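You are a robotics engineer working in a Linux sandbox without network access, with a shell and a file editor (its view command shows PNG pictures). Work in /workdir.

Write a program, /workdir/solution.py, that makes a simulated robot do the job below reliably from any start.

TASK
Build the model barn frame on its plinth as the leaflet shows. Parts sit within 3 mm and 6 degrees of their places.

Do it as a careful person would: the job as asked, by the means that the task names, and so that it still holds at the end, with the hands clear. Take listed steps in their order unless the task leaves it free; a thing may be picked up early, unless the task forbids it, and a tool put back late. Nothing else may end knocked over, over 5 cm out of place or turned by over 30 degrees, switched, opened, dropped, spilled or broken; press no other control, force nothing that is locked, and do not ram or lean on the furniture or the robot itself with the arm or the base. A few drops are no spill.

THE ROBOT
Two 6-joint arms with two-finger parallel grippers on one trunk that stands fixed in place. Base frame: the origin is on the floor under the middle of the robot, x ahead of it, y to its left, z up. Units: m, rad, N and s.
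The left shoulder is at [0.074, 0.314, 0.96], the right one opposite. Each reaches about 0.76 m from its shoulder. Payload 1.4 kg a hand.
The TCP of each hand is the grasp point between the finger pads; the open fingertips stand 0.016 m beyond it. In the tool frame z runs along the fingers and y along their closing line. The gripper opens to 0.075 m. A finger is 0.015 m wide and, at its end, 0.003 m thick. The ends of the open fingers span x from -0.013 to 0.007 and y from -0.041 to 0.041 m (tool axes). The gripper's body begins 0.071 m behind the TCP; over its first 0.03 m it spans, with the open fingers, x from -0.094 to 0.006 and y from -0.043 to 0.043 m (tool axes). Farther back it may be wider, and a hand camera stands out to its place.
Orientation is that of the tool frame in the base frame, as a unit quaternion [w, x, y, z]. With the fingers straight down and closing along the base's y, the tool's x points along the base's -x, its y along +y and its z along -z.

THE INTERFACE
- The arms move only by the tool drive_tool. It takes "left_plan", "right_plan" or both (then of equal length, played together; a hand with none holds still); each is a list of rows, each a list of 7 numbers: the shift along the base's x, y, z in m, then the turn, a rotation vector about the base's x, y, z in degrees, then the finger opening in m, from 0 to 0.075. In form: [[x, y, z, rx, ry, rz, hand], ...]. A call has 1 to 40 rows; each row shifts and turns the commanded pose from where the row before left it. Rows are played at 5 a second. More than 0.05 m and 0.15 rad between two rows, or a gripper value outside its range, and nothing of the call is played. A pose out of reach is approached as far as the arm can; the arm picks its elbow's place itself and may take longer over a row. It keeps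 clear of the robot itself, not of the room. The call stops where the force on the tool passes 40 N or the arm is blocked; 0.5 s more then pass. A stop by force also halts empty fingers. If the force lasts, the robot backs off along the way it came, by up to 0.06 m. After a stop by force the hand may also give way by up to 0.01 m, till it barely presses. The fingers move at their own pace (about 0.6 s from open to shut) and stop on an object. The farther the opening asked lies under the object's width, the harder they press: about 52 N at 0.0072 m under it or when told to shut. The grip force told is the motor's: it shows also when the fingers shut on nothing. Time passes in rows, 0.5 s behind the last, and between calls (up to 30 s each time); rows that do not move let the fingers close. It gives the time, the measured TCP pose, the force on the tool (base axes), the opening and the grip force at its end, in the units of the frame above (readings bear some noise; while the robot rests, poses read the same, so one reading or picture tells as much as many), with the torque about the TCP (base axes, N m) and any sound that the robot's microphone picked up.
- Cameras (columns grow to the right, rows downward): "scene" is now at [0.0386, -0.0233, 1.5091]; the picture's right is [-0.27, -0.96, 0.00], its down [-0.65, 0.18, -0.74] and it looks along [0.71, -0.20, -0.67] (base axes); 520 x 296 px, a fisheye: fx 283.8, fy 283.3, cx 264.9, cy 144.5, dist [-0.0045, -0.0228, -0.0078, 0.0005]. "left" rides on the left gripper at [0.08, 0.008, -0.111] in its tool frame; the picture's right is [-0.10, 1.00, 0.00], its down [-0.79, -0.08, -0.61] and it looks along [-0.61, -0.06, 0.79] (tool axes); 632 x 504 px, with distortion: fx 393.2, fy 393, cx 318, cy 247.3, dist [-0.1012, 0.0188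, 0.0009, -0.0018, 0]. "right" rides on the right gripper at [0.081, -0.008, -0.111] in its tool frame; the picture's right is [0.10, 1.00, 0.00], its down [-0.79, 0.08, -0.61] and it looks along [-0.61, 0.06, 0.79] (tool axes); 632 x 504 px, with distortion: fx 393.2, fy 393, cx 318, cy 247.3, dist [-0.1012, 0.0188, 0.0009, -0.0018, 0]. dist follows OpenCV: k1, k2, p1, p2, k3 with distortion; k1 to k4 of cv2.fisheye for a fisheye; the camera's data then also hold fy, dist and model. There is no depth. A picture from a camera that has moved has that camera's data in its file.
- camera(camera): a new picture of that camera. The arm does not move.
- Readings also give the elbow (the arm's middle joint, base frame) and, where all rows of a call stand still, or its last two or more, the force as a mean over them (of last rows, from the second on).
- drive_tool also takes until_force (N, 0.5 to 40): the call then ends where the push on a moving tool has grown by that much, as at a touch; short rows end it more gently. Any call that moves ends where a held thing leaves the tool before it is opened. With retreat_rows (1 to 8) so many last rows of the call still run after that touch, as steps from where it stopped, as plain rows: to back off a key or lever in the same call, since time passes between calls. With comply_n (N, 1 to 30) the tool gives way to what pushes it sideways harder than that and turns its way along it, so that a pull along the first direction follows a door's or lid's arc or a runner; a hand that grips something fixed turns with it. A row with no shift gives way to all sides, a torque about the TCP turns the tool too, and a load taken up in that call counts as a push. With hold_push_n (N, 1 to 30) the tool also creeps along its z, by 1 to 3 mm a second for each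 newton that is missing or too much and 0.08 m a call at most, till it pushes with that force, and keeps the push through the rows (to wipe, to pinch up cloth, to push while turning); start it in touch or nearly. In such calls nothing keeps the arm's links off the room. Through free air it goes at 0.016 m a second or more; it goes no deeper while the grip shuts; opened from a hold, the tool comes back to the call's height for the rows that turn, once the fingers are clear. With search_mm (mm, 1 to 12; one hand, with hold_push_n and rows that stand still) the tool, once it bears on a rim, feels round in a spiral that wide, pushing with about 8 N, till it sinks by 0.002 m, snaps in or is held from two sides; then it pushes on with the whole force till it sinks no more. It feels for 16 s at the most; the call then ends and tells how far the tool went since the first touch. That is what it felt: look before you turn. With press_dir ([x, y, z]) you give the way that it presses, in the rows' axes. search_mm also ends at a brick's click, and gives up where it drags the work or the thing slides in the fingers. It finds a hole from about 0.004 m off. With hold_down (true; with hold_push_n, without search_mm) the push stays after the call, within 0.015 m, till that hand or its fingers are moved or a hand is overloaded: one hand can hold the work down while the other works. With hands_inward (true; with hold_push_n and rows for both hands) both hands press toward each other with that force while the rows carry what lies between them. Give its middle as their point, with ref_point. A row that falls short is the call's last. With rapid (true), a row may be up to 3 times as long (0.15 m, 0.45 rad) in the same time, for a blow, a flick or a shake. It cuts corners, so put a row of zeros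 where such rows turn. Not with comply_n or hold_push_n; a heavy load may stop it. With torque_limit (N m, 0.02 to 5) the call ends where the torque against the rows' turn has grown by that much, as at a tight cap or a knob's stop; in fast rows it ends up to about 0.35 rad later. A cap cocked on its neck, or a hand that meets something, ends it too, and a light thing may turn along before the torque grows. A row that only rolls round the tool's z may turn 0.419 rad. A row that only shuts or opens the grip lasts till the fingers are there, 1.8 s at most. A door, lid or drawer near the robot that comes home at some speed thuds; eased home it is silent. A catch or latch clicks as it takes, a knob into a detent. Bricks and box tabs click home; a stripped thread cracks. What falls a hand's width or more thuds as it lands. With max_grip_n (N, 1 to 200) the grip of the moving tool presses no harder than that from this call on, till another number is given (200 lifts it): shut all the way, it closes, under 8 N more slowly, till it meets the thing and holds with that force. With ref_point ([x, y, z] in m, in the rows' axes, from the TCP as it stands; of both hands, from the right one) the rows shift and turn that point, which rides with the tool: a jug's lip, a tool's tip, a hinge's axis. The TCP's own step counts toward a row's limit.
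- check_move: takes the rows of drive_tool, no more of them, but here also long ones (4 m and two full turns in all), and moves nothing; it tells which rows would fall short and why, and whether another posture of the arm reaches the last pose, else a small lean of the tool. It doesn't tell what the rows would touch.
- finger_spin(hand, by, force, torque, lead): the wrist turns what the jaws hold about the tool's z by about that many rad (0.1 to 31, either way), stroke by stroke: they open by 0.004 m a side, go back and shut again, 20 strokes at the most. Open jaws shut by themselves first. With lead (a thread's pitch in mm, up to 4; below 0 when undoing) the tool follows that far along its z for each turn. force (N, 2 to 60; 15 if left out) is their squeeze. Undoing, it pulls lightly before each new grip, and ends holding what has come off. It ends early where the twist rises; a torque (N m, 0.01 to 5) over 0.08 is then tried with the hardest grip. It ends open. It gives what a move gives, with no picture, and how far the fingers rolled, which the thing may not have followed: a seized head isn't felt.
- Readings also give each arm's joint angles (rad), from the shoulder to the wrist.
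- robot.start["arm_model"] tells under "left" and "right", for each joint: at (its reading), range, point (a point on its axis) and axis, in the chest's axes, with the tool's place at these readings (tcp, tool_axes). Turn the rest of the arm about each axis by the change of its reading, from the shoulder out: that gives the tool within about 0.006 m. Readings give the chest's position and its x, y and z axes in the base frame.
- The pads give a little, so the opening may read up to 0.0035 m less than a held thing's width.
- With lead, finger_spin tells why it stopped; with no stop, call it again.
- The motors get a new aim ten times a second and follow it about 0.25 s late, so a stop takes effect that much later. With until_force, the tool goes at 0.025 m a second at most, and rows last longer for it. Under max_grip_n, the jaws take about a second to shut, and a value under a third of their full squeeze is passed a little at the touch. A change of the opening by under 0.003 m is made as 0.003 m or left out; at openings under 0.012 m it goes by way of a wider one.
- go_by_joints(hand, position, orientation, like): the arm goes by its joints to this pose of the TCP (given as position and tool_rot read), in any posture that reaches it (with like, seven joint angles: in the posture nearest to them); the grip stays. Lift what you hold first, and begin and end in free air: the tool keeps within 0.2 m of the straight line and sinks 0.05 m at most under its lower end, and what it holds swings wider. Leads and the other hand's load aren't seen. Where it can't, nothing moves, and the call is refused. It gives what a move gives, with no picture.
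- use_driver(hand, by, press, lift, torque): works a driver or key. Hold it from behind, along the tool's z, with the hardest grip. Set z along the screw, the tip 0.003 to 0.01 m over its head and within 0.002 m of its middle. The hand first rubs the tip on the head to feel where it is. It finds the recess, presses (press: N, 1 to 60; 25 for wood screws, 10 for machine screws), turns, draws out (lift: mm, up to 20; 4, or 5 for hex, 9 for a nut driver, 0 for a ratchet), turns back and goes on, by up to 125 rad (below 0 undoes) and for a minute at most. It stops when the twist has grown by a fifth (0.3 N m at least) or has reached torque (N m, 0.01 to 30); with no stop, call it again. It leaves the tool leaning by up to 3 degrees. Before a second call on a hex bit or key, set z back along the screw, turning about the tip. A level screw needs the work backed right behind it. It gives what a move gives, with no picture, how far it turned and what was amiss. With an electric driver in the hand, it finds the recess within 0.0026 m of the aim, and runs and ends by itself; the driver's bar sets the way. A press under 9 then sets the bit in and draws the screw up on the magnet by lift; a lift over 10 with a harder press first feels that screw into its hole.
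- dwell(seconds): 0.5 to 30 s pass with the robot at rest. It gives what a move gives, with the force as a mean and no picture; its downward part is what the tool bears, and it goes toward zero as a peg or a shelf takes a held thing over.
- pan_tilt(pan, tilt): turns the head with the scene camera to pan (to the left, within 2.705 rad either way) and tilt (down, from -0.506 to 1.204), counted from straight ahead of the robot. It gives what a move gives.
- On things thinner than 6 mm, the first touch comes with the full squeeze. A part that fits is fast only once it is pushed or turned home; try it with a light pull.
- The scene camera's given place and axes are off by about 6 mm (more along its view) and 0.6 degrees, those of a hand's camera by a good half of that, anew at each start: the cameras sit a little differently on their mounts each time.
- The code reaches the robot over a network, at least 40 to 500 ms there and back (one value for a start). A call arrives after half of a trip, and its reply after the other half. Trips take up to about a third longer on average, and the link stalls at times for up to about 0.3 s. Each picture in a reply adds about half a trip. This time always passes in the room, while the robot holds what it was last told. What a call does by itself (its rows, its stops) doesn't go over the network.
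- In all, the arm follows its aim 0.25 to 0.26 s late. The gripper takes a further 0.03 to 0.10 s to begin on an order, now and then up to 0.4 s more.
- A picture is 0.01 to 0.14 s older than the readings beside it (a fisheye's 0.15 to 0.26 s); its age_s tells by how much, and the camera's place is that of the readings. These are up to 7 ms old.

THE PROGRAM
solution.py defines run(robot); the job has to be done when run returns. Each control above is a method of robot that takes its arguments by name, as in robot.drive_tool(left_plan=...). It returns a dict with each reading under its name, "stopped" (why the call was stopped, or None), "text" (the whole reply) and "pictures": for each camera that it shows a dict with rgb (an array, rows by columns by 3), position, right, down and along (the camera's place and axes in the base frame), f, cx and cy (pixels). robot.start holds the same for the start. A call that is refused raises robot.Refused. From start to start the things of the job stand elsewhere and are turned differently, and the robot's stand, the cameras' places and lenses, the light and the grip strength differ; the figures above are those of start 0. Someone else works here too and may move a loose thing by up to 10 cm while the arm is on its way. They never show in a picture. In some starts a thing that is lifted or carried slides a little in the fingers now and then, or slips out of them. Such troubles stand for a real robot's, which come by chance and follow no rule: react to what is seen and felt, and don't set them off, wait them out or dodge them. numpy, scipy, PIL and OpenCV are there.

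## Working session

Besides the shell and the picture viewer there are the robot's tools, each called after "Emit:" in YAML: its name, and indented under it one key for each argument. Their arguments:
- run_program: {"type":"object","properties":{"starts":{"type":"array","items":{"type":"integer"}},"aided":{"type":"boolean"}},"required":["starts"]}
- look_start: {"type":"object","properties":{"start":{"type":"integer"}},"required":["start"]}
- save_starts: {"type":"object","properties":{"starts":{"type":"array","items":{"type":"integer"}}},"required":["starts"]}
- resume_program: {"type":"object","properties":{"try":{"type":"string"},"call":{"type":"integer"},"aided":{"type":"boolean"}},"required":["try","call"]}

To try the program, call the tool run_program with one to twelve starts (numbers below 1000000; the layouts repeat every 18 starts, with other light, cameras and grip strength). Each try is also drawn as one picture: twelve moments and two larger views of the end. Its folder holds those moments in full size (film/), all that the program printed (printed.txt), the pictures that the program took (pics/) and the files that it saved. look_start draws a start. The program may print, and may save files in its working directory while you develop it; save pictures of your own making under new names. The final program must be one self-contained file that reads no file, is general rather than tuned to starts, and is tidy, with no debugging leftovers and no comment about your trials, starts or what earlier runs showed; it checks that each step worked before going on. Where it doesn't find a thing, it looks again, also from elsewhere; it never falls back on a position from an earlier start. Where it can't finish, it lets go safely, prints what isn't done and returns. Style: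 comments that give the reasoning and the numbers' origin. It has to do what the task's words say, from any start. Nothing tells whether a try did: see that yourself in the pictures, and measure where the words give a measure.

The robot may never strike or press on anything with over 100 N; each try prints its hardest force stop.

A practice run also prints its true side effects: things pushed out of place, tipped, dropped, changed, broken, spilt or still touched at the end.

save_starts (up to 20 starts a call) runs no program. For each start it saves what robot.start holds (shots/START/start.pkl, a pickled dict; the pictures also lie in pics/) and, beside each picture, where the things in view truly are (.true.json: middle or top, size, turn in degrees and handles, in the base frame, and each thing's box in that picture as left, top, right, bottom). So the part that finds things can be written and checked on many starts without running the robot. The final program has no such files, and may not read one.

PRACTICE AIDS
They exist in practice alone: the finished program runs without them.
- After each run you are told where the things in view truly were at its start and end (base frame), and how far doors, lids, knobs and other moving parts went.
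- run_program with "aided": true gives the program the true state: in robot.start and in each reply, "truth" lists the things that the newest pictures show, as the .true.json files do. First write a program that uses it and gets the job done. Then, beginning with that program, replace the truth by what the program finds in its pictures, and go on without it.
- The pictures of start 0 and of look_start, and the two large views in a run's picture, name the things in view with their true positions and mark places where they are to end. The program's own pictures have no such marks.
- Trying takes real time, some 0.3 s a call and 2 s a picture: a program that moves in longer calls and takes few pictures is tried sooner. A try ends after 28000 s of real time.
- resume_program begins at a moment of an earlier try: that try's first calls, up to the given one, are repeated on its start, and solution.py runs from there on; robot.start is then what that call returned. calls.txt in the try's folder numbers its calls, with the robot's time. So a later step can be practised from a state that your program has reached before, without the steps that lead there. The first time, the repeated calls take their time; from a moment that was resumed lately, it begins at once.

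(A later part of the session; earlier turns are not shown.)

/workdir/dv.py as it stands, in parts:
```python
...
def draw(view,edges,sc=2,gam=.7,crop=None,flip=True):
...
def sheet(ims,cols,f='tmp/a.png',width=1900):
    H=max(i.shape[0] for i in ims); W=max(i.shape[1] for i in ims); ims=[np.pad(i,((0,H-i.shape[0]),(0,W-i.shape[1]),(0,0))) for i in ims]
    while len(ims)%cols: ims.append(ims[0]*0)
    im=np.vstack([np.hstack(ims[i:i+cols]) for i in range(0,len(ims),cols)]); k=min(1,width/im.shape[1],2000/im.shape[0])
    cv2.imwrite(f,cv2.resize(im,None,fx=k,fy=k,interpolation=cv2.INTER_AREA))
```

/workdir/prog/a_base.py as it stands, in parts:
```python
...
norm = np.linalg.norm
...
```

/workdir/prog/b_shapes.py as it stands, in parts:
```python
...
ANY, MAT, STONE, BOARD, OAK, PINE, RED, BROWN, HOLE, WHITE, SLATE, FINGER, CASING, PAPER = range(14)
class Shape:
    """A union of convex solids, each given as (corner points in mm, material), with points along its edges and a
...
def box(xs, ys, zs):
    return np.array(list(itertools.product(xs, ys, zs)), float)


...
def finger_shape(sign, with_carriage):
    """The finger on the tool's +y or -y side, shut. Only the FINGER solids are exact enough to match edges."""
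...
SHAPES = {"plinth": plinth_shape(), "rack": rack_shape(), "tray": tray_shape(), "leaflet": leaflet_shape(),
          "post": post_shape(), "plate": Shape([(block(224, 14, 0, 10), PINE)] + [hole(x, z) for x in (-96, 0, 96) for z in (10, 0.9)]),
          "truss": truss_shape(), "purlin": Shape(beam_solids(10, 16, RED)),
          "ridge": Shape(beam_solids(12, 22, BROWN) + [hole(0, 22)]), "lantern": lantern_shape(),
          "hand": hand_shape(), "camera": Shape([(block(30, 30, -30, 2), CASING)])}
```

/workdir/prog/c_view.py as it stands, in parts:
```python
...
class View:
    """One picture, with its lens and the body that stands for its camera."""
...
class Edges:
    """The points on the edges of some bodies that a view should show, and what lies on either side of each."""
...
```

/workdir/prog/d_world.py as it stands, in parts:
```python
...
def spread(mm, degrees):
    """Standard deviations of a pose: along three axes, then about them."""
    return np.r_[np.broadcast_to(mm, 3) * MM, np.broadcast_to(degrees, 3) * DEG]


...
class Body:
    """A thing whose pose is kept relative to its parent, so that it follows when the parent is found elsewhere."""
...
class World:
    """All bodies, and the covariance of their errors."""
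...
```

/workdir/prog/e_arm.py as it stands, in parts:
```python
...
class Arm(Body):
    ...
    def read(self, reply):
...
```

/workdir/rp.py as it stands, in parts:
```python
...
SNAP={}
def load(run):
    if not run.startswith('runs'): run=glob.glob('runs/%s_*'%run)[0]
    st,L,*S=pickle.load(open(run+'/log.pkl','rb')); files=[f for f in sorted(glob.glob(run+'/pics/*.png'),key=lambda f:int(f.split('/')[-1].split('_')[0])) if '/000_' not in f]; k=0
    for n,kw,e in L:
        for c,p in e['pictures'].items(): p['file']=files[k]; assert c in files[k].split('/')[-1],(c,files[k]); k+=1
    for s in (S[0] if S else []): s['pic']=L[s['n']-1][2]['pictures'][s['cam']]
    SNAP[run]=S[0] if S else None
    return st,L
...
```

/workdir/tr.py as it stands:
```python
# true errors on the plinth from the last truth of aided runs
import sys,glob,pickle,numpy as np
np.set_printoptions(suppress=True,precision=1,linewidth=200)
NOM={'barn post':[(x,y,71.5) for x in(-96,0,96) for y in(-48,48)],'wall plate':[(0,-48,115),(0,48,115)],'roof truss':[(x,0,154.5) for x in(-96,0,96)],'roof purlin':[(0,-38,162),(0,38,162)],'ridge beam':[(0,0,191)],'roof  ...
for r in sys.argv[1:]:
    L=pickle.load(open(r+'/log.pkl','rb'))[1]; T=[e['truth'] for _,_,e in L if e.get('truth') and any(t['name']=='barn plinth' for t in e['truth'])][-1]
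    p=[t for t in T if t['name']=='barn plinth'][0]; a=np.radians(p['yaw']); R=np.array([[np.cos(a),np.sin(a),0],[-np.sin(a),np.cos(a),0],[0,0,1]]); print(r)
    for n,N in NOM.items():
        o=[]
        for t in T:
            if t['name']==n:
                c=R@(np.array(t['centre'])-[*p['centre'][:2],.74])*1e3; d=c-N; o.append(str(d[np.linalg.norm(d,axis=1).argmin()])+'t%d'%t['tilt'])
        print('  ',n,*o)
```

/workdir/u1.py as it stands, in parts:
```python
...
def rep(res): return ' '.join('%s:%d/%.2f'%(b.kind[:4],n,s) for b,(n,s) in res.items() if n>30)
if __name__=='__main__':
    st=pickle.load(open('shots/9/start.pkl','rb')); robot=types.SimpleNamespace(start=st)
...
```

```bash
cd /workdir; cat runs/015_start0/log.txt | cut -c1-200; echo; grep -v '^ *[0-9]' runs/015_start16/log.txt | cut -c1-170; awk '$1>=318 && $1<=410' runs/015_start16/log.txt | grep '^[0-9]' | cut -c1-190
```

```text
adopt leaflet True [750.2 128.2 740. ] yaw -3 up [-0.  0.  1.] (0.7s)
adopt leaflet True [750.6 128.1 740. ] yaw -4 up [-0.  0.  1.] (0.0s)
guess tray [ 548.1 -180.1  740. ] yaw -4 up [-0.  0.  1.] (0.5s)
guess plinth [570.7 117.7 740. ] yaw 82 up [0. 0. 1.] (0.5s)
guess rack [549.5 373.2 740. ] yaw 1 up [0. 0. 1.] (0.5s)
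guess purlin [ 551.3 -191.7  757. ] yaw -3 up [-0.  0.  1.] (0.5s)
guess purlin [ 551.4 -150.   757. ] yaw -3 up [-0.  0.  1.] (0.5s)
guess ridge [ 548.7 -231.7  757. ] yaw 176 up [ 0. -0.  1.] (0.5s)
guess plate [ 556.3 -108.7  757. ] yaw 176 up [ 0. -0.  1.] (0.5s)
guess plate [572.6 -63.6 748.1] yaw -3 up [-0.  0.  1.] (0.5s)
  7 l inspe d[ 1.5 -5.7 -1. ] low plin:142/0.58 rack:846/0.82 post:137/0.60 post:69/0.64 post:43/0.87 trus:249/0.76 trus:389/0.79 trus:334/0.84 fing:70/0.80 fing:75/0.86
 11 r inspe d[ 4.2 -2.4  2.5] low tray:498/0.75 plin:746/0.69 rack:74/0.75 trus:85/0.82 purl:225/0.89 purl:322/0.87 ridg:172/0.76 plat:357/0.90 plat:294/0.82 fing:76/0.84 fing:71/0.84
 14 l inspe d[6.6 1.5 2.5] low tray:304/0.75 plin:1485/0.69 rack:135/0.80 purl:155/0.83 purl:144/0.91 ridg:88/0.86 plat:205/0.94 plat:215/0.95 fing:70/0.88 fing:76/0.85
 18 r inspe d[-0.4  0.5  1.1] low tray:438/0.82 plin:198/0.66 purl:297/0.88 purl:263/0.85 ridg:207/0.86 plat:315/0.90 plat:283/0.92 fing:74/0.80 fing:71/0.79
guess lantern [ 427.2 -294.3  714.5] yaw 112 up [ 0. -0.  1.] (0.8s)

adopt leaflet True [630.9 136.  740. ] yaw 1 up [-0. -0.  1.] (0.7s)
adopt leaflet True [631. 136. 740.] yaw 1 up [-0. -0.  1.] (0.0s)
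guess tray [ 423.2 -110.   740. ] yaw -2 up [ 0. -0.  1.] (0.5s)
guess plinth [500.3 180.8 740. ] yaw 82 up [-0. -0.  1.] (0.5s)
guess rack [445.2 428.6 740. ] yaw 2 up [-0. -0.  1.] (0.5s)
guess purlin [ 422.7 -126.7  757. ] yaw -1 up [ 0. -0.  1.] (0.5s)
guess purlin [429.7 -86.6 757. ] yaw -1 up [ 0. -0.  1.] (0.5s)
guess ridge [ 442.5 -251.4  740. ] yaw 178 up [-0.  0.  1.] (0.5s)
guess plate [426.5 -43.9 757. ] yaw 178 up [-0.  0.  1.] (0.5s)
guess plate [426.6  -0.7 757. ] yaw -1 up [ 0. -0.  1.] (0.5s)
guess lantern [ 502.3 -226.4  711. ] yaw -129 up [ 0. -0.  1.] (0.9s)
adopt lantern False [ 502.3 -226.4  711. ] yaw -129 up [ 0. -0.  1.] (0.3s)
guess lantern [ 478.1 -216.8  747.7] yaw -37 up [0. 0. 1.] (1.2s)
adopt lantern True [ 476.2 -216.8  749.3] yaw -36 up [ 0. -0.  1.] (0.3s)
verified lantern [ 476.  -216.9  748.5] yaw -36 up [ 0. -0.  1.] (4.4s)
DRAG from [491.7 171.8 739.8] yaw 82 up [0. 0. 1.] plinth left cost 26.0 pitch 0 open 16/16 to [350.  165.  739.8] yaw 82 up [-0. -0.  1.]  (2.4s)
DRAG from [351.6 165.3 740. ] yaw 82 up [0. 0. 1.] plinth left cost 24.6 pitch 0 open 16/16 to [350.  164.5 740. ] yaw 82 up [-0. -0.  1.]  (2.5s)
DRAG from [350.9 166.7 740.1] yaw 82 up [0. 0. 1.] plinth left cost 24.5 pitch 0 open 16/16 to [350.  165.2 740.1] yaw 82 up [-0. -0.  1.]  (2.4s)
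LEG post left cost 10.5 pitch 0 open 16/16 to [385.6  65.3 754.2] yaw -98 up [-0. -0.  1.]  (0.1s)
LEG post left cost 10.5 pitch 0 open 16/16 to [398.3 160.7 754. ] yaw -98 up [-0. -0.  1.]  (0.1s)
LEG post left cost 10.4 pitch 0 open 16/16 to [411.4 255.7 754.1] yaw -98 up [-0. -0.  1.]  (0.1s)
LEG post left cost 10.4 pitch 0 open 16/16 to [290.2  78.4 754.1] yaw -98 up [-0. -0.  1.]  (0.0s)
LEG post left cost 10.4 pitch 0 open 16/16 to [303.2 173.5 754.1] yaw -98 up [-0. -0.  1.]  (0.0s)
LEG post left cost 10.4 pitch 0 open 16/16 to [316.2 268.7 754.1] yaw -98 up [-0. -0.  1.]  (0.0s)
LEG plate left cost 10.8 pitch 10 open 16/16 to [398.3 160.5 850.1] yaw -98 up [-0. -0.  1.]  (0.0s)
LEG plate left cost 11.1 pitch 20 open 16/16 to [303.1 173.3 850.1] yaw -98 up [-0. -0.  1.]  (0.0s)
LEG truss left cost 10.8 pitch 10 open 16/16 to [337.6  71.9 860.1] yaw 172 up [ 0. -0.  1.]  (0.0s)
LEG truss left cost 10.8 pitch 10 open 16/16 to [350.5 167.  860.1] yaw 172 up [ 0. -0.  1.]  (0.0s)
!STOP 333 stopped in row 1 (left hand): the force on the tool passed its limit at 40 N (the readings are from after the stop); the commanded pose is now the measured one
Setback: the left arm stopped: stopped in row 1 (left hand): the force on the tool passed its limit at 40 N (the readings are from after the stop); the commanded pose is 
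!at 333
LEG truss left cost 12.0 pitch 30 open 16/16 to [350.6 166.9 860.1] yaw 172 up [ 0. -0.  1.]  (0.0s)
LEG truss left cost 11.1 pitch 10 open 16/16 to [363.5 262.1 860.2] yaw 172 up [ 0. -0.  1.]  (0.0s)
LEG purlin left cost 11.9 pitch 20 open 16/16 to [388.4 161.9 894.2] yaw -98 up [-0. -0.  1.]  (0.0s)
Setback: the fingers did not get round the purlin
!at 404
LEG purlin left cost 12.1 pitch 10 open 16/16 to [388.3 161.9 894.2] yaw -98 up [-0. -0.  1.]  (0.0s)
LEG purlin right cost 12.5 pitch 20 open 16/16 to [312.9 172.2 894.2] yaw 82 up [0. 0. 1.]  (0.0s)
LEG ridge right cost 16.2 pitch 30 open 16/16 to [350.4 167.  920.2] yaw 82 up [0. 0. 1.]  (0.0s)
guess lantern [ 511.2 -167.2  748.2] yaw 149 up [0. 0. 1.] (0.8s)
adopt lantern True [ 511.8 -165.5  749. ] yaw 144 up [ 0. -0.  1.] (0.4s)
!verified 493 lantern [ 512.  -165.4  748.8] yaw 144 up [ 0. -0.  1.] (3.1s)
LEG lantern right cost 13.3 pitch 40 open 16/16 to [350.3 166.6 933.2] yaw 82 up [0. 0. 1.]  (0.0s)
The frame is built.
319 l put   d[0.1 0.2 0.7] SET[-0.2 -0.   0.1][-0.1 -0.1 -0.2] truss:524/0.69 low 
321 l reach d[-1.2  1.6 -0.1] err[-2.1  3.3 54.6][0.2 0.4 0.6] truss:487/0.64 low 
324 l reach d[-0.5 -0.2 -0.6] err[-2.1 -1.8 13.5][-0.2  0.4 -0.1] truss:502/0.68 low 
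327 l reach d[-0.5 -0.1 -1.1] err[ 1.8  1.3 19.1][ 0.1 -0.3 -0.2] truss:500/0.66 low 
330 l reach d[-0.3  0.2  0.4] err[-0.5  0.6 16.9][ 0.2 -0.3 -0. ] truss:499/0.67 low 
332 l reach d[-0.2 -0.   0.5] err[-0.1  0.8 -0.2][ 0.  -0.  -0.1] truss:506/0.64 low 
337 l reach d[-0.9 -0.9  0.1] err[-2.3  4.1 52.7][-0.4  0.2  0.4] truss:448/0.53 low 
340 l reach d[-0.6  0.7  0.2] err[-0.4 -0.3 14.4][-0.2  0.  -0.3] truss:526/0.55 low 
342 l reach d[-0.3 -1.6 -0.3] err[-0.5  1.1  0.6][ 0.2 -0.1 -0.3] truss:526/0.56 low 
345 l pick  d[-0.7  0.7 -0.1] slip[-0.7 -0.5  0.1][ 0.2  0.2 -0.4] truss:546/0.68 low 
347 l put   d[0.5 1.3 0.9] err[ 2.9  1.5 46.9][ 0.7 -0.6 -0.1] slip[ 0. -0.  0.][ 0.   0.2 -0. ] truss:546/0.70 low lant:144/0.40
350 l put   d[0.9 0.7 0.8] err[ 1.1  0.3 15.1][ 0.8 -0.2  0. ] slip[ 0. -0.  0.][0.  0.1 0. ] truss:554/0.71 low lant:152/0.38
353 l put   d[0.5 0.6 0.3] err[ 0.   1.2 13.2][ 0.1  0.1 -0.1] slip[0. 0. 0.][-0.  0. -0.] truss:553/0.71 low lant:151/0.42
356 l put   d[0.1 0.2 0.2] err[ 0.8  1.  15.6][ 0.1 -0.5  0. ] slip[0. 0. 0.][-0.  0.  0.] truss:552/0.70 low lant:148/0.38
359 l put   d[-0.4  0.6  0.3] err[ 0.9  0.6 16.1][-0.1 -0.2  0.4] slip[ 0.  0. -0.][-0.  0.  0.] truss:555/0.69 low lant:146/0.39
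362 l put   d[0.8 0.5 0.3] err[ 1.5  0.2 14.2][ 0.  -0.1 -0.3] slip[ 0.  0. -0.][-0.  0.  0.] truss:552/0.71 low lant:152/0.39
364 l put   d[-0.5  0.6  0.6] err[ 0.2 -0.7  0.4][-0.5 -0.1  0.2] slip[-0.   0.1  0.1][-0.1  0.   0. ] truss:554/0.70 low trus:332/0.36 plat:51/0.13 lant:157/0.39
367 l put   d[-0.5  0.7 -0.1] SET[ 0.5  0.1 -0.3][-0.2 -0.4  0.1] truss:392/0.67 low plin:49/0.41 lant:150/0.41
369 l reach d[-1.8 -1.8 -0.7] err[ 3.   3.4 53.2][ 0.1 -0.2 -0.4] truss:491/0.64 low 
372 l reach d[-0.3 -0.2  0.1] err[-2.1 -1.7 15.4][-0.2  0.5 -0.2] truss:501/0.67 low 
375 l reach d[-0.9  0.2 -0.7] err[ 0.3 -0.9 17.4][-0.   0.   0.1] truss:501/0.67 low 
377 l reach d[-0.4 -0.3  0.1] err[ 2.1 -0.1  4.3][ 0.  -0.4  0. ] truss:504/0.66 low 
380 l pick  d[-1.1  0.3 -0.6] slip[-0.4  0.2 -0.3][-0.2  0.1 -0.2] truss:539/0.65 low 
382 l put   d[0.3 0.7 0.3] err[ 0.6 -0.4 45. ][-0.   0.2 -0.1] slip[ 0.1 -0.  -0.1][-0.  0.  0.] truss:534/0.68 low 
385 l put   d[ 0.3  0.4 -0.2] err[ 0.5  0.1 15.3][-0.2 -0.3 -0.2] slip[ 0. -0. -0.][ 0. -0.  0.] truss:538/0.68 low post:57/0.44
387 l put   d[0.  0.1 0.2] err[-0.3  0.6 -0.2][-0.4 -0.   0.3] slip[ 0.  -0.1 -0.2][ 0.1 -0.2 -0. ] truss:534/0.67 low post:49/0.42
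390 l put   d[-0.1  0.6  0.2] SET[0.6 0.3 0.2][-0.1  0.1  0.3] truss:529/0.71 low 
393 l reach d[-2.6  1.  -1.2] err[ 1.2 -5.  58.6][-1.2  0.5 -0.3] purlin:134/0.78 low 
396 l reach d[-0.  -0.6  0.4] err[-5.4  3.8 13.2][ 0.5  1.1 -0.1] purlin:156/0.66 low 
399 l reach d[-0.2 -0.3  0.9] err[ 1.7 -1.9 22.2][-0.3 -0.4  0.3] purlin:147/0.78 low 
402 l reach d[-0.3  0.1 -0.6] err[-0.7 -0.6 20. ][ 0.   0.2 -0.2] purlin:150/0.72 low 
404 l reach d[ 0.2 -0.1  0.9] err[ 1.6 -2.6  6.3][-0.4 -0.1 -0.2] purlin:150/0.74 low 
407 l reach d[-1.5 -0.3 -0.6] err[ 0.6 -1.6 58.2][-0.2 -0.2  0.1] purlin:190/0.80 low plin:105/0.37
410 l reach d[0.9 0.2 0.9] err[-0.3 -1.2 22.4][-0.4 -0.3 -0.3] purlin:195/0.70 low 
```

```bash
cd /workdir; grep -v '^ *[0-9]' runs/015_start2/log.txt | sed -n '11,$p' | grep -v '^Setb' | cut -c1-120; awk '($1>=455 && $1<=530) || ($1>=590 && $1<=625)' runs/015_start2/log.txt | grep '^[0-9]' | cut -c1-220
```

```text
guess lantern [ 557.2 -310.8  753.3] yaw -92 up [-1.   0.   0.1] (0.9s)
adopt lantern True [ 557.4 -311.7  752.1] yaw -93 up [-1.   0.   0.2] (0.4s)
verified lantern [ 558.2 -312.3  750.4] yaw -9 up [0.  1.  0.1] (2.9s)
DRAG from [615.6 116.6 740.4] yaw 95 up [0. 0. 1.] plinth left cost 40.7 pitch 20 open 16/16 to [440.  113.1 740.4] yaw 
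DRAG from [443.9 118.1 740.3] yaw 89 up [0. 0. 1.] plinth left cost 38.6 pitch 0 open 16/16 to [440.  113.1 740.3] yaw 8
DRAG from [442.9 117.9 740.3] yaw 89 up [0. 0. 1.] plinth left cost 38.4 pitch 0 open 16/16 to [440.  113.2 740.3] yaw 8
LEG post left cost 11.1 pitch 20 open 16/16 to [488.9  20.8 754.4] yaw -1 up [-0.  0.  1.]  (0.1s)
LEG post left cost 10.6 pitch 10 open 16/16 to [490.5 117.7 754.1] yaw -1 up [-0.  0.  1.]  (0.1s)
LEG post left cost 10.6 pitch 10 open 16/16 to [492.1 213.8 754. ] yaw -1 up [-0.  0.  1.]  (0.1s)
LEG post left cost 10.6 pitch 10 open 16/16 to [392.6  23.6 754. ] yaw -1 up [-0.  0.  1.]  (0.0s)
LEG post left cost 10.6 pitch 0 open 16/16 to [394.3 119.6 754. ] yaw -91 up [-0. -0.  1.]  (0.0s)
LEG post left cost 10.6 pitch 10 open 16/16 to [395.8 215.7 754.1] yaw -1 up [-0.  0.  1.]  (0.0s)
LEG plate left cost 13.1 pitch 30 open 16/16 to [490.1 117.9 850.1] yaw -91 up [-0. -0.  1.]  (0.0s)
LEG plate right cost 12.3 pitch 20 open 16/16 to [394.  119.7 850.1] yaw 89 up [0. 0. 1.]  (0.0s)
LEG truss left cost 11.5 pitch 20 open 16/16 to [440.3  22.7 860. ] yaw 179 up [ 0. -0.  1.]  (0.0s)
LEG truss left cost 11.9 pitch 20 open 16/16 to [441.9 118.8 860.1] yaw 179 up [ 0. -0.  1.]  (0.0s)
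!at 374
LEG truss left cost 13.0 pitch 40 open 16/16 to [442.  118.7 860.1] yaw 179 up [ 0. -0.  1.]  (0.0s)
LEG truss left cost 13.4 pitch 40 open 16/16 to [443.6 214.7 860.1] yaw 179 up [ 0. -0.  1.]  (0.0s)
LEG purlin right cost 14.9 pitch 40 open 16/16 to [479.9 117.4 894.1] yaw 89 up [0. 0. 1.]  (0.0s)
!at 481
LEG purlin right cost 11.8 pitch 44 open -9/16 to [403.9 121.7 894.2] yaw 90 up [0. 0. 1.]  (0.0s)
!at 485
LEG purlin right cost 17.8 pitch 44 open -9/16 to [404.1 121.6 894.1] yaw 90 up [0. 0. 1.]  (0.0s)
LEG purlin left cost 14.2 pitch 30 open 16/16 to [480.  121.3 894.1] yaw -90 up [-0. -0.  1.]  (0.0s)
LEG purlin left cost 11.3 pitch 10 open 16/16 to [479.5 117.9 894. ] yaw 89 up [0. 0. 1.]  (0.0s)
!at 605
LEG purlin left cost 16.6 pitch 7 open -9/16 to [479.6 118.3 893.9] yaw 89 up [0. 0. 1.]  (0.0s)
!at 622
LEG purlin left cost 22.6 pitch 6 open -9/16 to [479.6 118.3 893.9] yaw 89 up [0. 0. 1.]  (0.0s)
!at 645
LEG purlin left cost 28.6 pitch 6 open -9/16 to [479.6 118.4 893.9] yaw 89 up [0. 0. 1.]  (0.0s)
!at 659
LEG purlin left cost 34.7 pitch 6 open -9/16 to [479.7 118.4 893.9] yaw 89 up [0. 0. 1.]  (0.0s)
!at 680
LEG purlin left cost 40.7 pitch 5 open -9/16 to [479.7 118.4 893.9] yaw 89 up [0. 0. 1.]  (0.0s)
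!at 694
LEG purlin left cost 46.7 pitch 5 open -9/16 to [479.7 118.5 893.9] yaw 89 up [0. 0. 1.]  (0.0s)
!at 711
LEG purlin left cost 52.7 pitch 5 open -9/16 to [479.7 118.5 893.9] yaw 89 up [0. 0. 1.]  (0.0s)
!at 745
LEG purlin left cost 58.6 pitch 6 open -9/16 to [479.7 118.6 893.9] yaw 89 up [0. 0. 1.]  (0.0s)
!at 763
LEG purlin left cost 64.6 pitch 6 open -9/16 to [479.7 118.6 893.9] yaw 89 up [0. 0. 1.]  (0.0s)
!at 786
LEG purlin left cost 70.6 pitch 7 open -9/16 to [479.7 118.6 893.8] yaw 89 up [0. 0. 1.]  (0.0s)
LEG ridge right cost 14.3 pitch 40 open 16/16 to [441.7 119.1 919.8] yaw 89 up [0. 0. 1.]  (0.0s)
LEG lantern right cost 14.7 pitch 60 open 16/16 to [441.8 119.4 932.9] yaw -91 up [-0. -0.  1.]  (0.0s)
!at 896
guess lantern [ 497.1 -351.6  752.1] yaw 3 up [0.  1.  0.1] (0.8s)
adopt lantern True [ 496.9 -352.2  752.5] yaw 2 up [0.  1.  0.1] (0.4s)
!verified 907 lantern [ 496.3 -351.7  753.6] yaw 2 up [0. 1. 0.] (3.3s)
LEG lantern right cost 14.4 pitch 60 open 16/16 to [441.7 119.1 932.9] yaw -91 up [-0. -0.  1.]  (0.0s)
The frame is built.
456 r pick  d[-0.6  1.  -0. ] slip[-0.8  0.1  0.2][ 0.1  0.  -0.1] purlin:112/0.74 low 
459 r put   d[ 0.8 -1.3 -0.7] err[ 1.8 -3.  37.7][-4.4  0.4  0.1] slip[3.1 0.2 2.9][-0.2  4.2  0.1] purlin:95/0.82 low 
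462 r put   d[ 0.3 -0.8 -0.2] err[ 0.  -3.6 13. ][-0.3  0.3 -0.3] slip[ 0.2  0.1 -0. ][-0.   0.1 -0. ] purlin:93/0.80 low 
465 r put   d[-0.  -0.1 -0.5] err[ 1.1  0.1 16.1][-0.1 -0.4  0.3] slip[0.1 0.  0. ][ 0.   0.1 -0. ] purlin:94/0.76 low 
468 r put   d[ 0.4 -0.8  0.1] err[ 0.4  0.8 13.6][-0.2  0.2  0.1] slip[0.1 0.  0. ][ 0.  0. -0.] purlin:94/0.78 low 
471 r put   d[ 0.5 -0.6 -0.3] err[ 0.2 -1.1 15.6][-0.1 -0.2  0.1] slip[0.1 0.  0. ][-0.  0. -0.] purlin:95/0.75 low 
474 r put   d[-0.3 -0.4 -0. ] err[ 0.3 -1.2 16.7][ 0.1  0.1 -0.3] slip[0.1 0.  0. ][-0.  0. -0.] purlin:95/0.76 low 
476 r put   d[ 0.5  0.5 -0.1] err[1.5 1.  5.2][ 1.3 -0.4 -0.4] slip[-0.   0.1 -0. ][-0.1  0.   0.1] purlin:94/0.81 low 
478 r put   d[ 0.2 -1.1  0.3] err[1.5 0.7 3.5][ 2.1 -0.6 -0.3] slip[-0.3  0.  -0.2][-0.  -0.6 -0.1] purlin:98/0.81 low plin:131/0.44 trus:306/0.42
480 r put   d[-1.1 -1.1 -0.5] err[1.7 1.3 3.1][ 1.9 -0.8 -0. ] slip[ 0. -0. -0.][ 0.  0. -0.] purlin:98/0.81 low plin:134/0.17 trus:301/0.25
481 r put   d[0. 0. 0.] err[1.7 1.3 3.2][ 1.9 -0.8 -0. ] slip[-0.  0.  0.][-0. -0.  0.] purlin:98/0.82 low plin:133/0.14 trus:301/0.26
484 r put   d[ 0.8  1.1 -0. ] err[ 3.4 -0.5 45.6][ 0.1 -0.6  0.5] slip[0.1 0.1 0. ][-0.1  0.1  0. ] purlin:98/0.83 low plin:59/0.45
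485 r put   d[ 0.1  0.  -0. ] err[ 3.4 -0.5 45.4][ 0.1 -0.6  0.5] slip[0.  0.  0.1][-0.  0.  0.] purlin:99/0.82 low 
488 r put   d[ 0.4  0.6 -0.1] err[-0.4 -0.  44.6][-0.3 -0.1 -0. ] slip[0. 0. 0.][-0.  0.  0.] purlin:98/0.82 low 
491 r put   d[ 0.4  0.  -0.6] err[ 0.4 -1.3 12.7][0.  0.2 0.2] slip[0.1 0.  0. ][-0.  0.  0.] purlin:96/0.80 low plin:48/0.38
494 r put   d[ 0.3 -0.2 -0.7] err[ 0.4  1.1 13.5][-0.4  0.   0. ] slip[0. 0. 0.][-0.  0.  0.] purlin:95/0.79 low 
497 r put   d[0.4 0.2 0.1] err[ 1.3 -1.7 16.4][ 0.1 -0.4 -0.3] slip[0. 0. 0.][-0.  0.  0.] purlin:96/0.81 low 
500 r put   d[0.9 0.2 0.1] err[-0.   1.4 12.7][-0.2  0.1  0.3] slip[0. 0. 0.][-0.  0.  0.] purlin:94/0.78 low 
503 r put   d[ 0.2 -0.3 -0.7] err[-2.   1.6 17. ][ 0.2 -0.1  0.2] slip[0. 0. 0.][ 0.  0. -0.] purlin:98/0.81 low plin:52/0.40
505 r put   d[ 0.2 -0.2 -0.1] err[-0.6  0.6 -0.1][0.1 0.2 0.2] slip[ 0.3  0.  -0.1][-0.1  0.2  0. ] purlin:96/0.74 low post:46/0.25
508 r put   d[-0.1  1.3  0.7] SET[ 0.6 -0.2 -0.1][ 0.  -0.1 -0.2] purlin:136/0.81 low 
512 l reach d[-0.9  1.3 -0.1] err[-1.7 -2.  55.4][-1.2 -0.5 -0.3] purlin:159/0.76 low 
515 l reach d[-1.2 -1.1 -0.1] err[-4.1  1.2  9.5][ 0.1  1.3 -0. ] purlin:177/0.63 low 
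518 l reach d[ 0.2  0.7 -1.1] err[-6.9  2.9 -8.5][ 1.3  2.1 -0.4] purlin:175/0.60 low 
521 l reach d[-1.6 -0.3 -1.4] err[-4.8  5.1 -5.3][1.6 1.3 0.2] purlin:185/0.63 low 
523 l reach d[ 0.6 -0.2  0.2] err[-2.5  1.9 -3.3][ 0.5  1.  -0.1] purlin:183/0.63 low 
526 l pick  d[-2.   0.8 -0.6] slip[-1.3  0.1 -0.8][-0.1 -0.4 -0.2] purlin:122/0.53 low 
529 l put   d[ 0.9 -0.6  0.4] err[ 6.5 -0.2 43.8][ 0.2 -0.7 -0.6] slip[-0.4  0.   0.4][-0.1  0.   0.1] purlin:119/0.81 low 
593 l put   d[ 0.3 -1.9 -0.2] err[-0.7 -1.9 15.8][-0.5 -0.1 -0.1] slip[ 0.2  0.  -0. ][-0.   0.3  0. ] purlin:128/0.90 low 
596 l put   d[ 0.4 -0.5  0. ] err[ 1.1  2.  16.3][-0.4  0.1  0.1] slip[-0.2  0.  -0.1][-0.1  0.1 -0. ] purlin:126/0.86 low 
599 l put   d[-0.6 -0.9 -0.1] err[ 0.1 -0.7 14.4][-0.1 -0.2  0.1] slip[-0.1  0.  -0.1][-0.   0.1 -0. ] purlin:127/0.92 low 
602 l put   d[0.9 0.3 0.4] err[-0.2  0.9 15.6][0.  0.1 0.1] slip[-0.1 -0.  -0. ][0. 0. 0.] purlin:127/0.91 low 
604 l put   d[-1.1  1.2  0.9] err[ 1.4 -1.9  5.6][-2.4 -0.3  0.3] slip[-0.1 -0.  -0.4][ 0.1  0.3 -0.1] purlin:128/0.85 low plin:343/0.23 post:79/0.22 trus:309/0.26
605 l put   d[-0.1 -0.1 -0.1] err[ 1.3 -1.8  5.6][-2.5 -0.3  0.3] slip[-0.1  0.  -0.2][-0.   0.1  0. ] purlin:126/0.85 low plin:343/0.21 post:78/0.22 trus:313/0.26
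608 l put   d[ 1.2  1.1 -0.3] err[ 2.3  0.1 46.5][-0.5 -0.2  0.2] slip[-0.3  0.  -0.1][-0.   0.2  0. ] purlin:121/0.88 low 
611 l put   d[-0.4 -2.   0.1] err[ 1.1 -0.6 14.5][-0.5 -0.1  0.2] slip[-0.2  0.  -0.1][-0.   0.2  0. ] purlin:128/0.86 low 
614 l put   d[ 0.2 -0.6  0.5] err[ 0.1 -1.  16. ][-0.1 -0.2 -0.2] slip[-0.1  0.  -0.1][-0.1  0.1 -0. ] purlin:129/0.88 low 
617 l put   d[ 0.2 -0.2  0.1] err[ 0.1  0.8 15.5][-0.3  0.   0.1] slip[-0.2 -0.  -0.1][0.  0.1 0. ] purlin:133/0.88 low 
619 l put   d[0.7 2.6 0.7] err[0.4 0.8 1.9][-0.7 -0.1 -0.2] slip[-0.1  0.  -0.1][-0.   0.1  0. ] purlin:124/0.87 low 
621 l put   d[-0.   3.4  0.5] err[0.5 1.1 0.8][-0.8 -0.3 -0. ] slip[-0.1  0.  -0.1][-0.   0.1  0. ] purlin:129/0.83 low plin:328/0.29 post:76/0.15 trus:169/0.44
622 l put   d[-0.1  0.  -0.1] err[0.5 1.2 0.8][-0.9 -0.3 -0. ] slip[-0.1  0.  -0.1][-0.   0.1  0. ] purlin:132/0.83 low plin:327/0.31 post:76/0.15 trus:169/0.44
625 l put   d[ 0.8 -1.  -0.2] err[ 1.8 -1.5 47.4][-0.4 -0.3  0.3] slip[-0.2  0.  -0.1][-0.2  0.1 -0. ] purlin:132/0.88 low 
```

```bash
cd /workdir; cat > ov.py <<'EOF'
# ov.py run [-c cols] [-z x0,y0,x1,y1] [-r] n1 n2 ... : overlays of snapshots
exec(open('rp.py').read())
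TABLE=Shape([(box((200,780),(-600,700),(-20,0)),MAT)],.02)
FING={(s,c):finger_shape(s,c) for s in (1,-1) for c in (True,False)}
def snap_bodies(s):
    w=World(); cam=Body(w,'camera',None,s['eye'],spread(0,0)); v=View(dict(s['pic'],rgb=cv2.imread(s['pic']['file'])[...,::-1].copy()),cam)
    B=[]; O=[]; k=0; side=1 if s['cam']=='left' else -1
    for kind,T,par,_ in s['things']:
        sh=TABLE if kind=='table' else SHAPES.get(kind)
        if kind=='finger':
            sg=(1,-1)[k%2]; sd=side if k<2 else -side; k+=1; sh=FING[sg,sg==sd]
        (O if kind in('table','hand','leaflet') or k>2 else B).append(Body(w,kind,None,T,spread(0,0),sh))
    return w,v,B,O
if __name__=='__main__' and len(sys.argv)>2:
    a=sys.argv[1:]; run_=a.pop(0); st,L=load(run_); S={s['n']:s for s in list(SNAP.values())[0]}; cols=3; crop=None; raw=False; ims=[]
    while a:
        x=a.pop(0)
        if x=='-c': cols=int(a.pop(0))
        elif x=='-z': crop=list(map(int,a.pop(0).split(',')))
        elif x=='-r': raw=not raw
        else:
            w,v,B,O=snap_bodies(S[int(x)]); im=draw(v,None if raw else Edges(v,B,O),3 if crop else 2,crop=crop); cv2.putText(im,x,(5,30),0,1,(255,0,255),2); ims.append(im)
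    sheet(ims,cols,width=1600)
EOF
python3 ov.py runs/015_start2 -c 2 474 480 602 604
```

```text
(no output)
```

View /workdir/tmp/a.png

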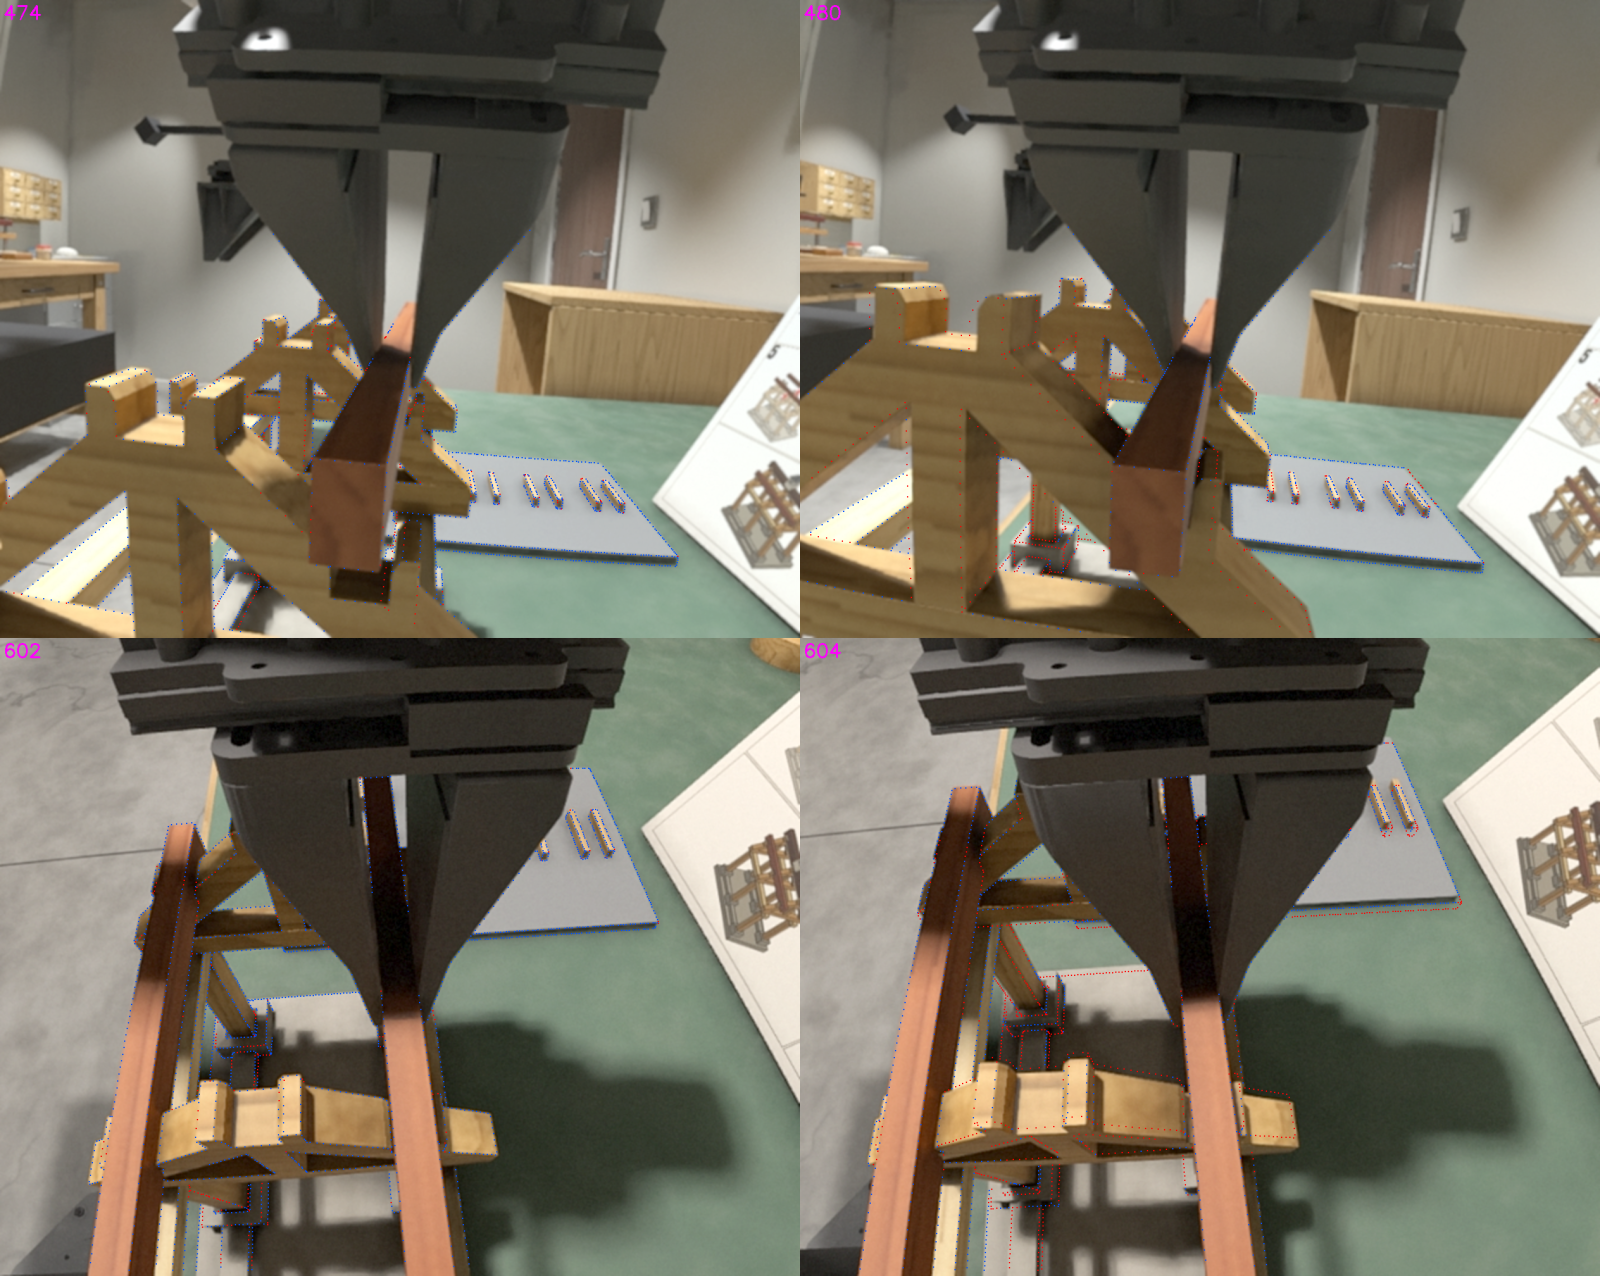

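```bash
cd /workdir; python3 tr.py runs/015_start2 runs/015_start16; grep -E 'SET.*(purlin|ridge|lantern):' runs/015_start2/log.txt runs/015_start16/log.txt | cut -c1-150; cat > fr.py <<'EOF'
import sys,pickle,numpy as np
np.set_printoptions(suppress=True,precision=1,linewidth=200)
L=pickle.load(open(sys.argv[1]+'/log.pkl','rb'))[1]
for n in range(int(sys.argv[2]),int(sys.argv[3])+1):
    name,kw,e=L[n-1]
    if name!='drive_tool': continue
    s='left' if 'left_plan' in kw else 'right'
    print(n,s,len(kw[s+'_plan']),'t%.0f'%e['time_s'],np.array(e[s+'_position'])*1e3,'F',e[s+'_force'],'w %.1f g %.0f'%(e[s+'_grip_width']*1e3,e[s+'_gripper_force']),(e['stopped'] or '')[:50])
EOF
python3 fr.py runs/015_start16 325 346; python3 - <<'EOF'
import pickle,numpy as np
L=pickle.load(open('/workdir/runs/015_start16/log.pkl','rb'))[1]
print([t for t in L[331][2]['truth'] if t['name']=='roof truss'][:1])
for r in (16,2):
  L=pickle.load(open('/workdir/runs/015_start%d/log.pkl'%r,'rb'))[1]; last=None
  for n,(name,kw,e) in enumerate(L):
    for t in e.get('truth') or []:
        if t['name']=='roof lantern':
            if last is None or np.linalg.norm(np.array(t['centre'])-last)>.01 and t['centre'][2]<.78: print(r,'prev seen',last is not None and ln,'now',n+1,t['centre'],t['yaw'],t['tilt'])
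            last=np.array(t['centre']); ln=n+1
EOF
awk '($1>=483 && $1<=531)' runs/015_start16/log.txt | grep '^[0-9]' | cut -c1-200
```

```text
runs/015_start2
   barn post [-0.9  0.3 -0.5]t0 [-0.8 -0.  -0.5]t0 [-0.8 -0.3 -0.5]t0 [-0.2  0.3 -0.5]t0 [-1.2 -0.  -0.5]t0 [-0.1 -0.3 -0.5]t0
   wall plate [ 0.2  0.  -0. ]t0 [-0.1 -1.  -0. ]t0
   roof truss [ 0.   0.7 -0.5]t0 [ 0.   0.  -0.5]t0 [-0.   0.3 -0.5]t0
   roof purlin [1.3 0.  0. ]t0 [2.7 0.  0. ]t0
   ridge beam [0. 0. 0.]t0
   roof lantern [ 0.   0.  -0.5]t0
runs/015_start16
   barn post [ 0.4  0.2 -0.5]t0 [ 0.3  0.5 -0.5]t0 [ 0.1  0.9 -0.5]t0 [ 0.7  0.3 -0.5]t0 [ 0.6  0.6 -0.5]t0 [ 0.5  1.  -0.5]t0
   wall plate [ 0.3  0.5 -0. ]t0 [ 0.6  0.6 -0. ]t0
   roof truss [ 0.9  0.5 -0.5]t0 [-0.1  1.  -0.5]t0 [-0.   0.6 -0.5]t0
   roof purlin [-1.3  0.2  0. ]t0 [0.2 0.7 0. ]t0
   ridge beam [-0.1  1.   0. ]t0
   roof lantern [-0.1  1.  -0.5]t0
runs/015_start2/log.txt:508 r put   d[-0.1  1.3  0.7] SET[ 0.6 -0.2 -0.1][ 0.  -0.1 -0.2] purlin:136/0.81 low 
runs/015_start2/log.txt:540 l put   d[1.4 0.4 0.1] SET[-0.4 -0.8 -0.3][ 0.2  0.1 -0.7] purlin:152/0.75 low trus:56/0.41
runs/015_start2/log.txt:853 l put   d[ 0.4 -0.3 -0.2] SET[ 1.6  0.1 -0. ][-0.   0.3 -0. ] purlin:154/0.76 low 
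runs/015_start2/log.txt:890 r put   d[ 0.4 -0.6  0.3] SET[ 0.3 -0.1 -0.3][-0.   0.  -0.1] ridge:159/0.78 low 
runs/015_start2/log.txt:939 r put   d[-0.5  0.5  0.4] SET[-0.5 -0.1 -0.2][ 0.  -0.   0.5] lantern:158/0.70 low 
runs/015_start16/log.txt:426 l put   d[-0.   0.5  0.1] SET[ 0.5 -0.1  0. ][ 0.  -0.3  0.3] purlin:181/0.72 low lant:65/0.41
runs/015_start16/log.txt:456 r put   d[ 1.3 -0.1  0.6] SET[-0.2  0.2 -0.3][-0.1  0.   0.1] purlin:181/0.82 low 
runs/015_start16/log.txt:483 r put   d[ 1.2 -0.9  0.6] SET[-0.6  0.3 -0. ][-0.1  0.   0. ] ridge:158/0.87 low 
runs/015_start16/log.txt:525 r put   d[-0.1  0.   0.9] SET[ 0.2 -0.3  0.3][0.1 0.  0. ] lantern:232/0.76 low 
325 left 5 t680 [499.2 405.2 854.5] F [0.9, 1.2, -1.8] w 40.1 g 0 
326 left 10 t682 [497.  415.  847.2] F [7.1, 0.7, 1.0] w 40.1 g 0 
328 left 5 t684 [495.1 404.2 855.7] F [0.6, 1.1, -3.2] w 40.1 g 0 
329 left 9 t686 [494.1 414.3 843.4] F [0.7, -0.8, 1.8] w 40.1 g 0 
331 left 5 t688 [494.5 414.4 826.1] F [-0.2, -0.9, 2.1] w 40.1 g 0 
333 left 5 t690 [495.7 413.3 827.8] F [2.7, 0.1, 2.7] w 23.2 g 34 stopped in row 1 (left hand): the force on the too
334 left 5 t692 [495.9 413.5 827.8] F [3.1, 0.5, 0.5] w 37.1 g 0 
335 left 13 t695 [494.7 413.2 864.2] F [-0.7, -0.2, -2.6] w 37.1 g 0 
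336 left 14 t698 [489.9 417.9 884.6] F [7.0, 1.3, -0.1] w 40.1 g 0 
338 left 7 t700 [492.8 405.1 854.3] F [0.2, 1.1, 2.7] w 40.1 g 0 
339 left 9 t703 [491.1 413.7 845.1] F [0.0, -0.1, 2.1] w 40.1 g 0 
341 left 7 t705 [491.  415.3 831.3] F [-0.5, -0.5, 2.9] w 40.1 g 0 
343 left 5 t708 [491.4 416.  831.5] F [-2.3, -2.3, 3.8] w 22.9 g 35 
344 left 13 t711 [490.6 417.1 865.8] F [-0.2, -1.2, -4.1] w 22.9 g 34 
346 left 35 t719 [355.8 160.9 986.9] F [5.5, -1.0, 2.0] w 22.9 g 35 
[{'name': 'roof truss', 'centre': [0.34, 0.065, 0.894], 'size': [0.136, 0.014, 0.069], 'yaw': 172.0, 'tilt': 0, 'foot_top_z': [0.86, 0.929]}]
16 prev seen False now 1 [0.477, -0.223, 0.772] 144.0 0
16 prev seen 456 now 457 [0.513, -0.173, 0.772] 143.0 0
2 prev seen False now 1 [0.552, -0.341, 0.754] -5.0 87
2 prev seen 892 now 893 [0.494, -0.381, 0.754] 2.0 87
483 r put   d[ 1.2 -0.9  0.6] SET[-0.6  0.3 -0. ][-0.1  0.   0. ] ridge:158/0.87 low 
485 r inspe d[ 0.1 -0.4 -0.6] low tray:634/0.83 lant:241/0.01 fing:77/0.88 fing:72/0.87
487 r inspe d[0.3 0.4 0.3] low tray:293/0.84 lant:257/0.10 fing:77/0.81 fing:72/0.72
491 r inspe d[ 0.1 -1.1 -0.1] low tray:609/0.83 fing:77/0.87 fing:72/0.86
493 r inspe d[ 0.4 -0.3 -0. ] low tray:378/0.84 lant:211/0.71 fing:77/0.86 fing:72/0.81
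495 r reach d[-0.4  1.6 -0.2] err[ 0.8  1.  69.4][ 0.4 -0.1  0. ] lantern:190/0.81 low 
498 r reach d[-1.2  0.5 -0.8] err[ 1.3  3.2 26.9][ 0.6 -0.1 -0. ] lantern:234/0.75 low 
501 r reach d[0.  0.9 0.5] err[-1.1 -1.8 26.7][ 0.   0.  -0.1] lantern:235/0.77 low 
504 r reach d[-0.1 -0.   0.4] err[-0.5 -0.3 26.1][0.1 0.3 0.4] lantern:234/0.78 low 
506 r reach d[-0.3 -0.4 -0.4] err[-1.  -0.  -3.4][0.4 0.4 0. ] lantern:200/0.71 low 
509 r pick  d[-0.7  1.2 -0.8] slip[-0.3 -0.   0.2][ 0.  -0.2 -0. ] lantern:195/0.70 low 
511 r put   d[ 3.2 -1.7  1.6] err[ 4.   0.2 47.9][-0.1 -1.1 -0.3] slip[-0.1  0.   0. ][-0.1 -0.1 -0. ] lantern:192/0.71 low 
514 r put   d[-0.3  0.1 -2.1] err[ 0.9  0.6 12.9][-0.6 -0.5  0.1] slip[-0. -0. -0.][-0.  -0.1 -0. ] lantern:191/0.68 low 
517 r put   d[ 0.   0.  -0.1] err[ 1.1 -0.4 15.3][-0.2 -0.2  0. ] slip[-0.  0.  0.][-0. -0. -0.] lantern:193/0.69 low 
520 r put   d[0.2 0.  0. ] err[ 0.5 -0.7 15.5][-0.5 -0.  -0. ] slip[-0.  0. -0.][-0. -0. -0.] lantern:193/0.69 low 
522 r put   d[ 0.  -0.5 -0.7] err[0.4 0.2 0.6][ 0.6 -0.3  0.1] slip[-0.1  0.   0. ][ 0.  -0.1 -0. ] lantern:180/0.73 low 
525 r put   d[-0.1  0.   0.9] SET[ 0.2 -0.3  0.3][0.1 0.  0. ] lantern:232/0.76 low 
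527 r inspe d[ 1.  -0.7 -0.1] low plin:215/0.66 rack:301/0.69 trus:163/0.78 trus:252/0.81 trus:229/0.77 purl:179/0.87 purl:165/0.87 ridg:244/0.83 plat:88/0.76 lant:273/0.75 fing:70/0.89 fing:72/0.79
530 l inspe d[ 0.1 -0.3  1.3] low tray:286/0.75 plin:281/0.56 rack:48/0.86 post:48/0.73 post:43/0.41 post:76/0.55 trus:254/0.73 trus:273/0.67 trus:62/0.84 purl:305/0.71 purl:85/0.56 ridg:261/0.65 plat
```

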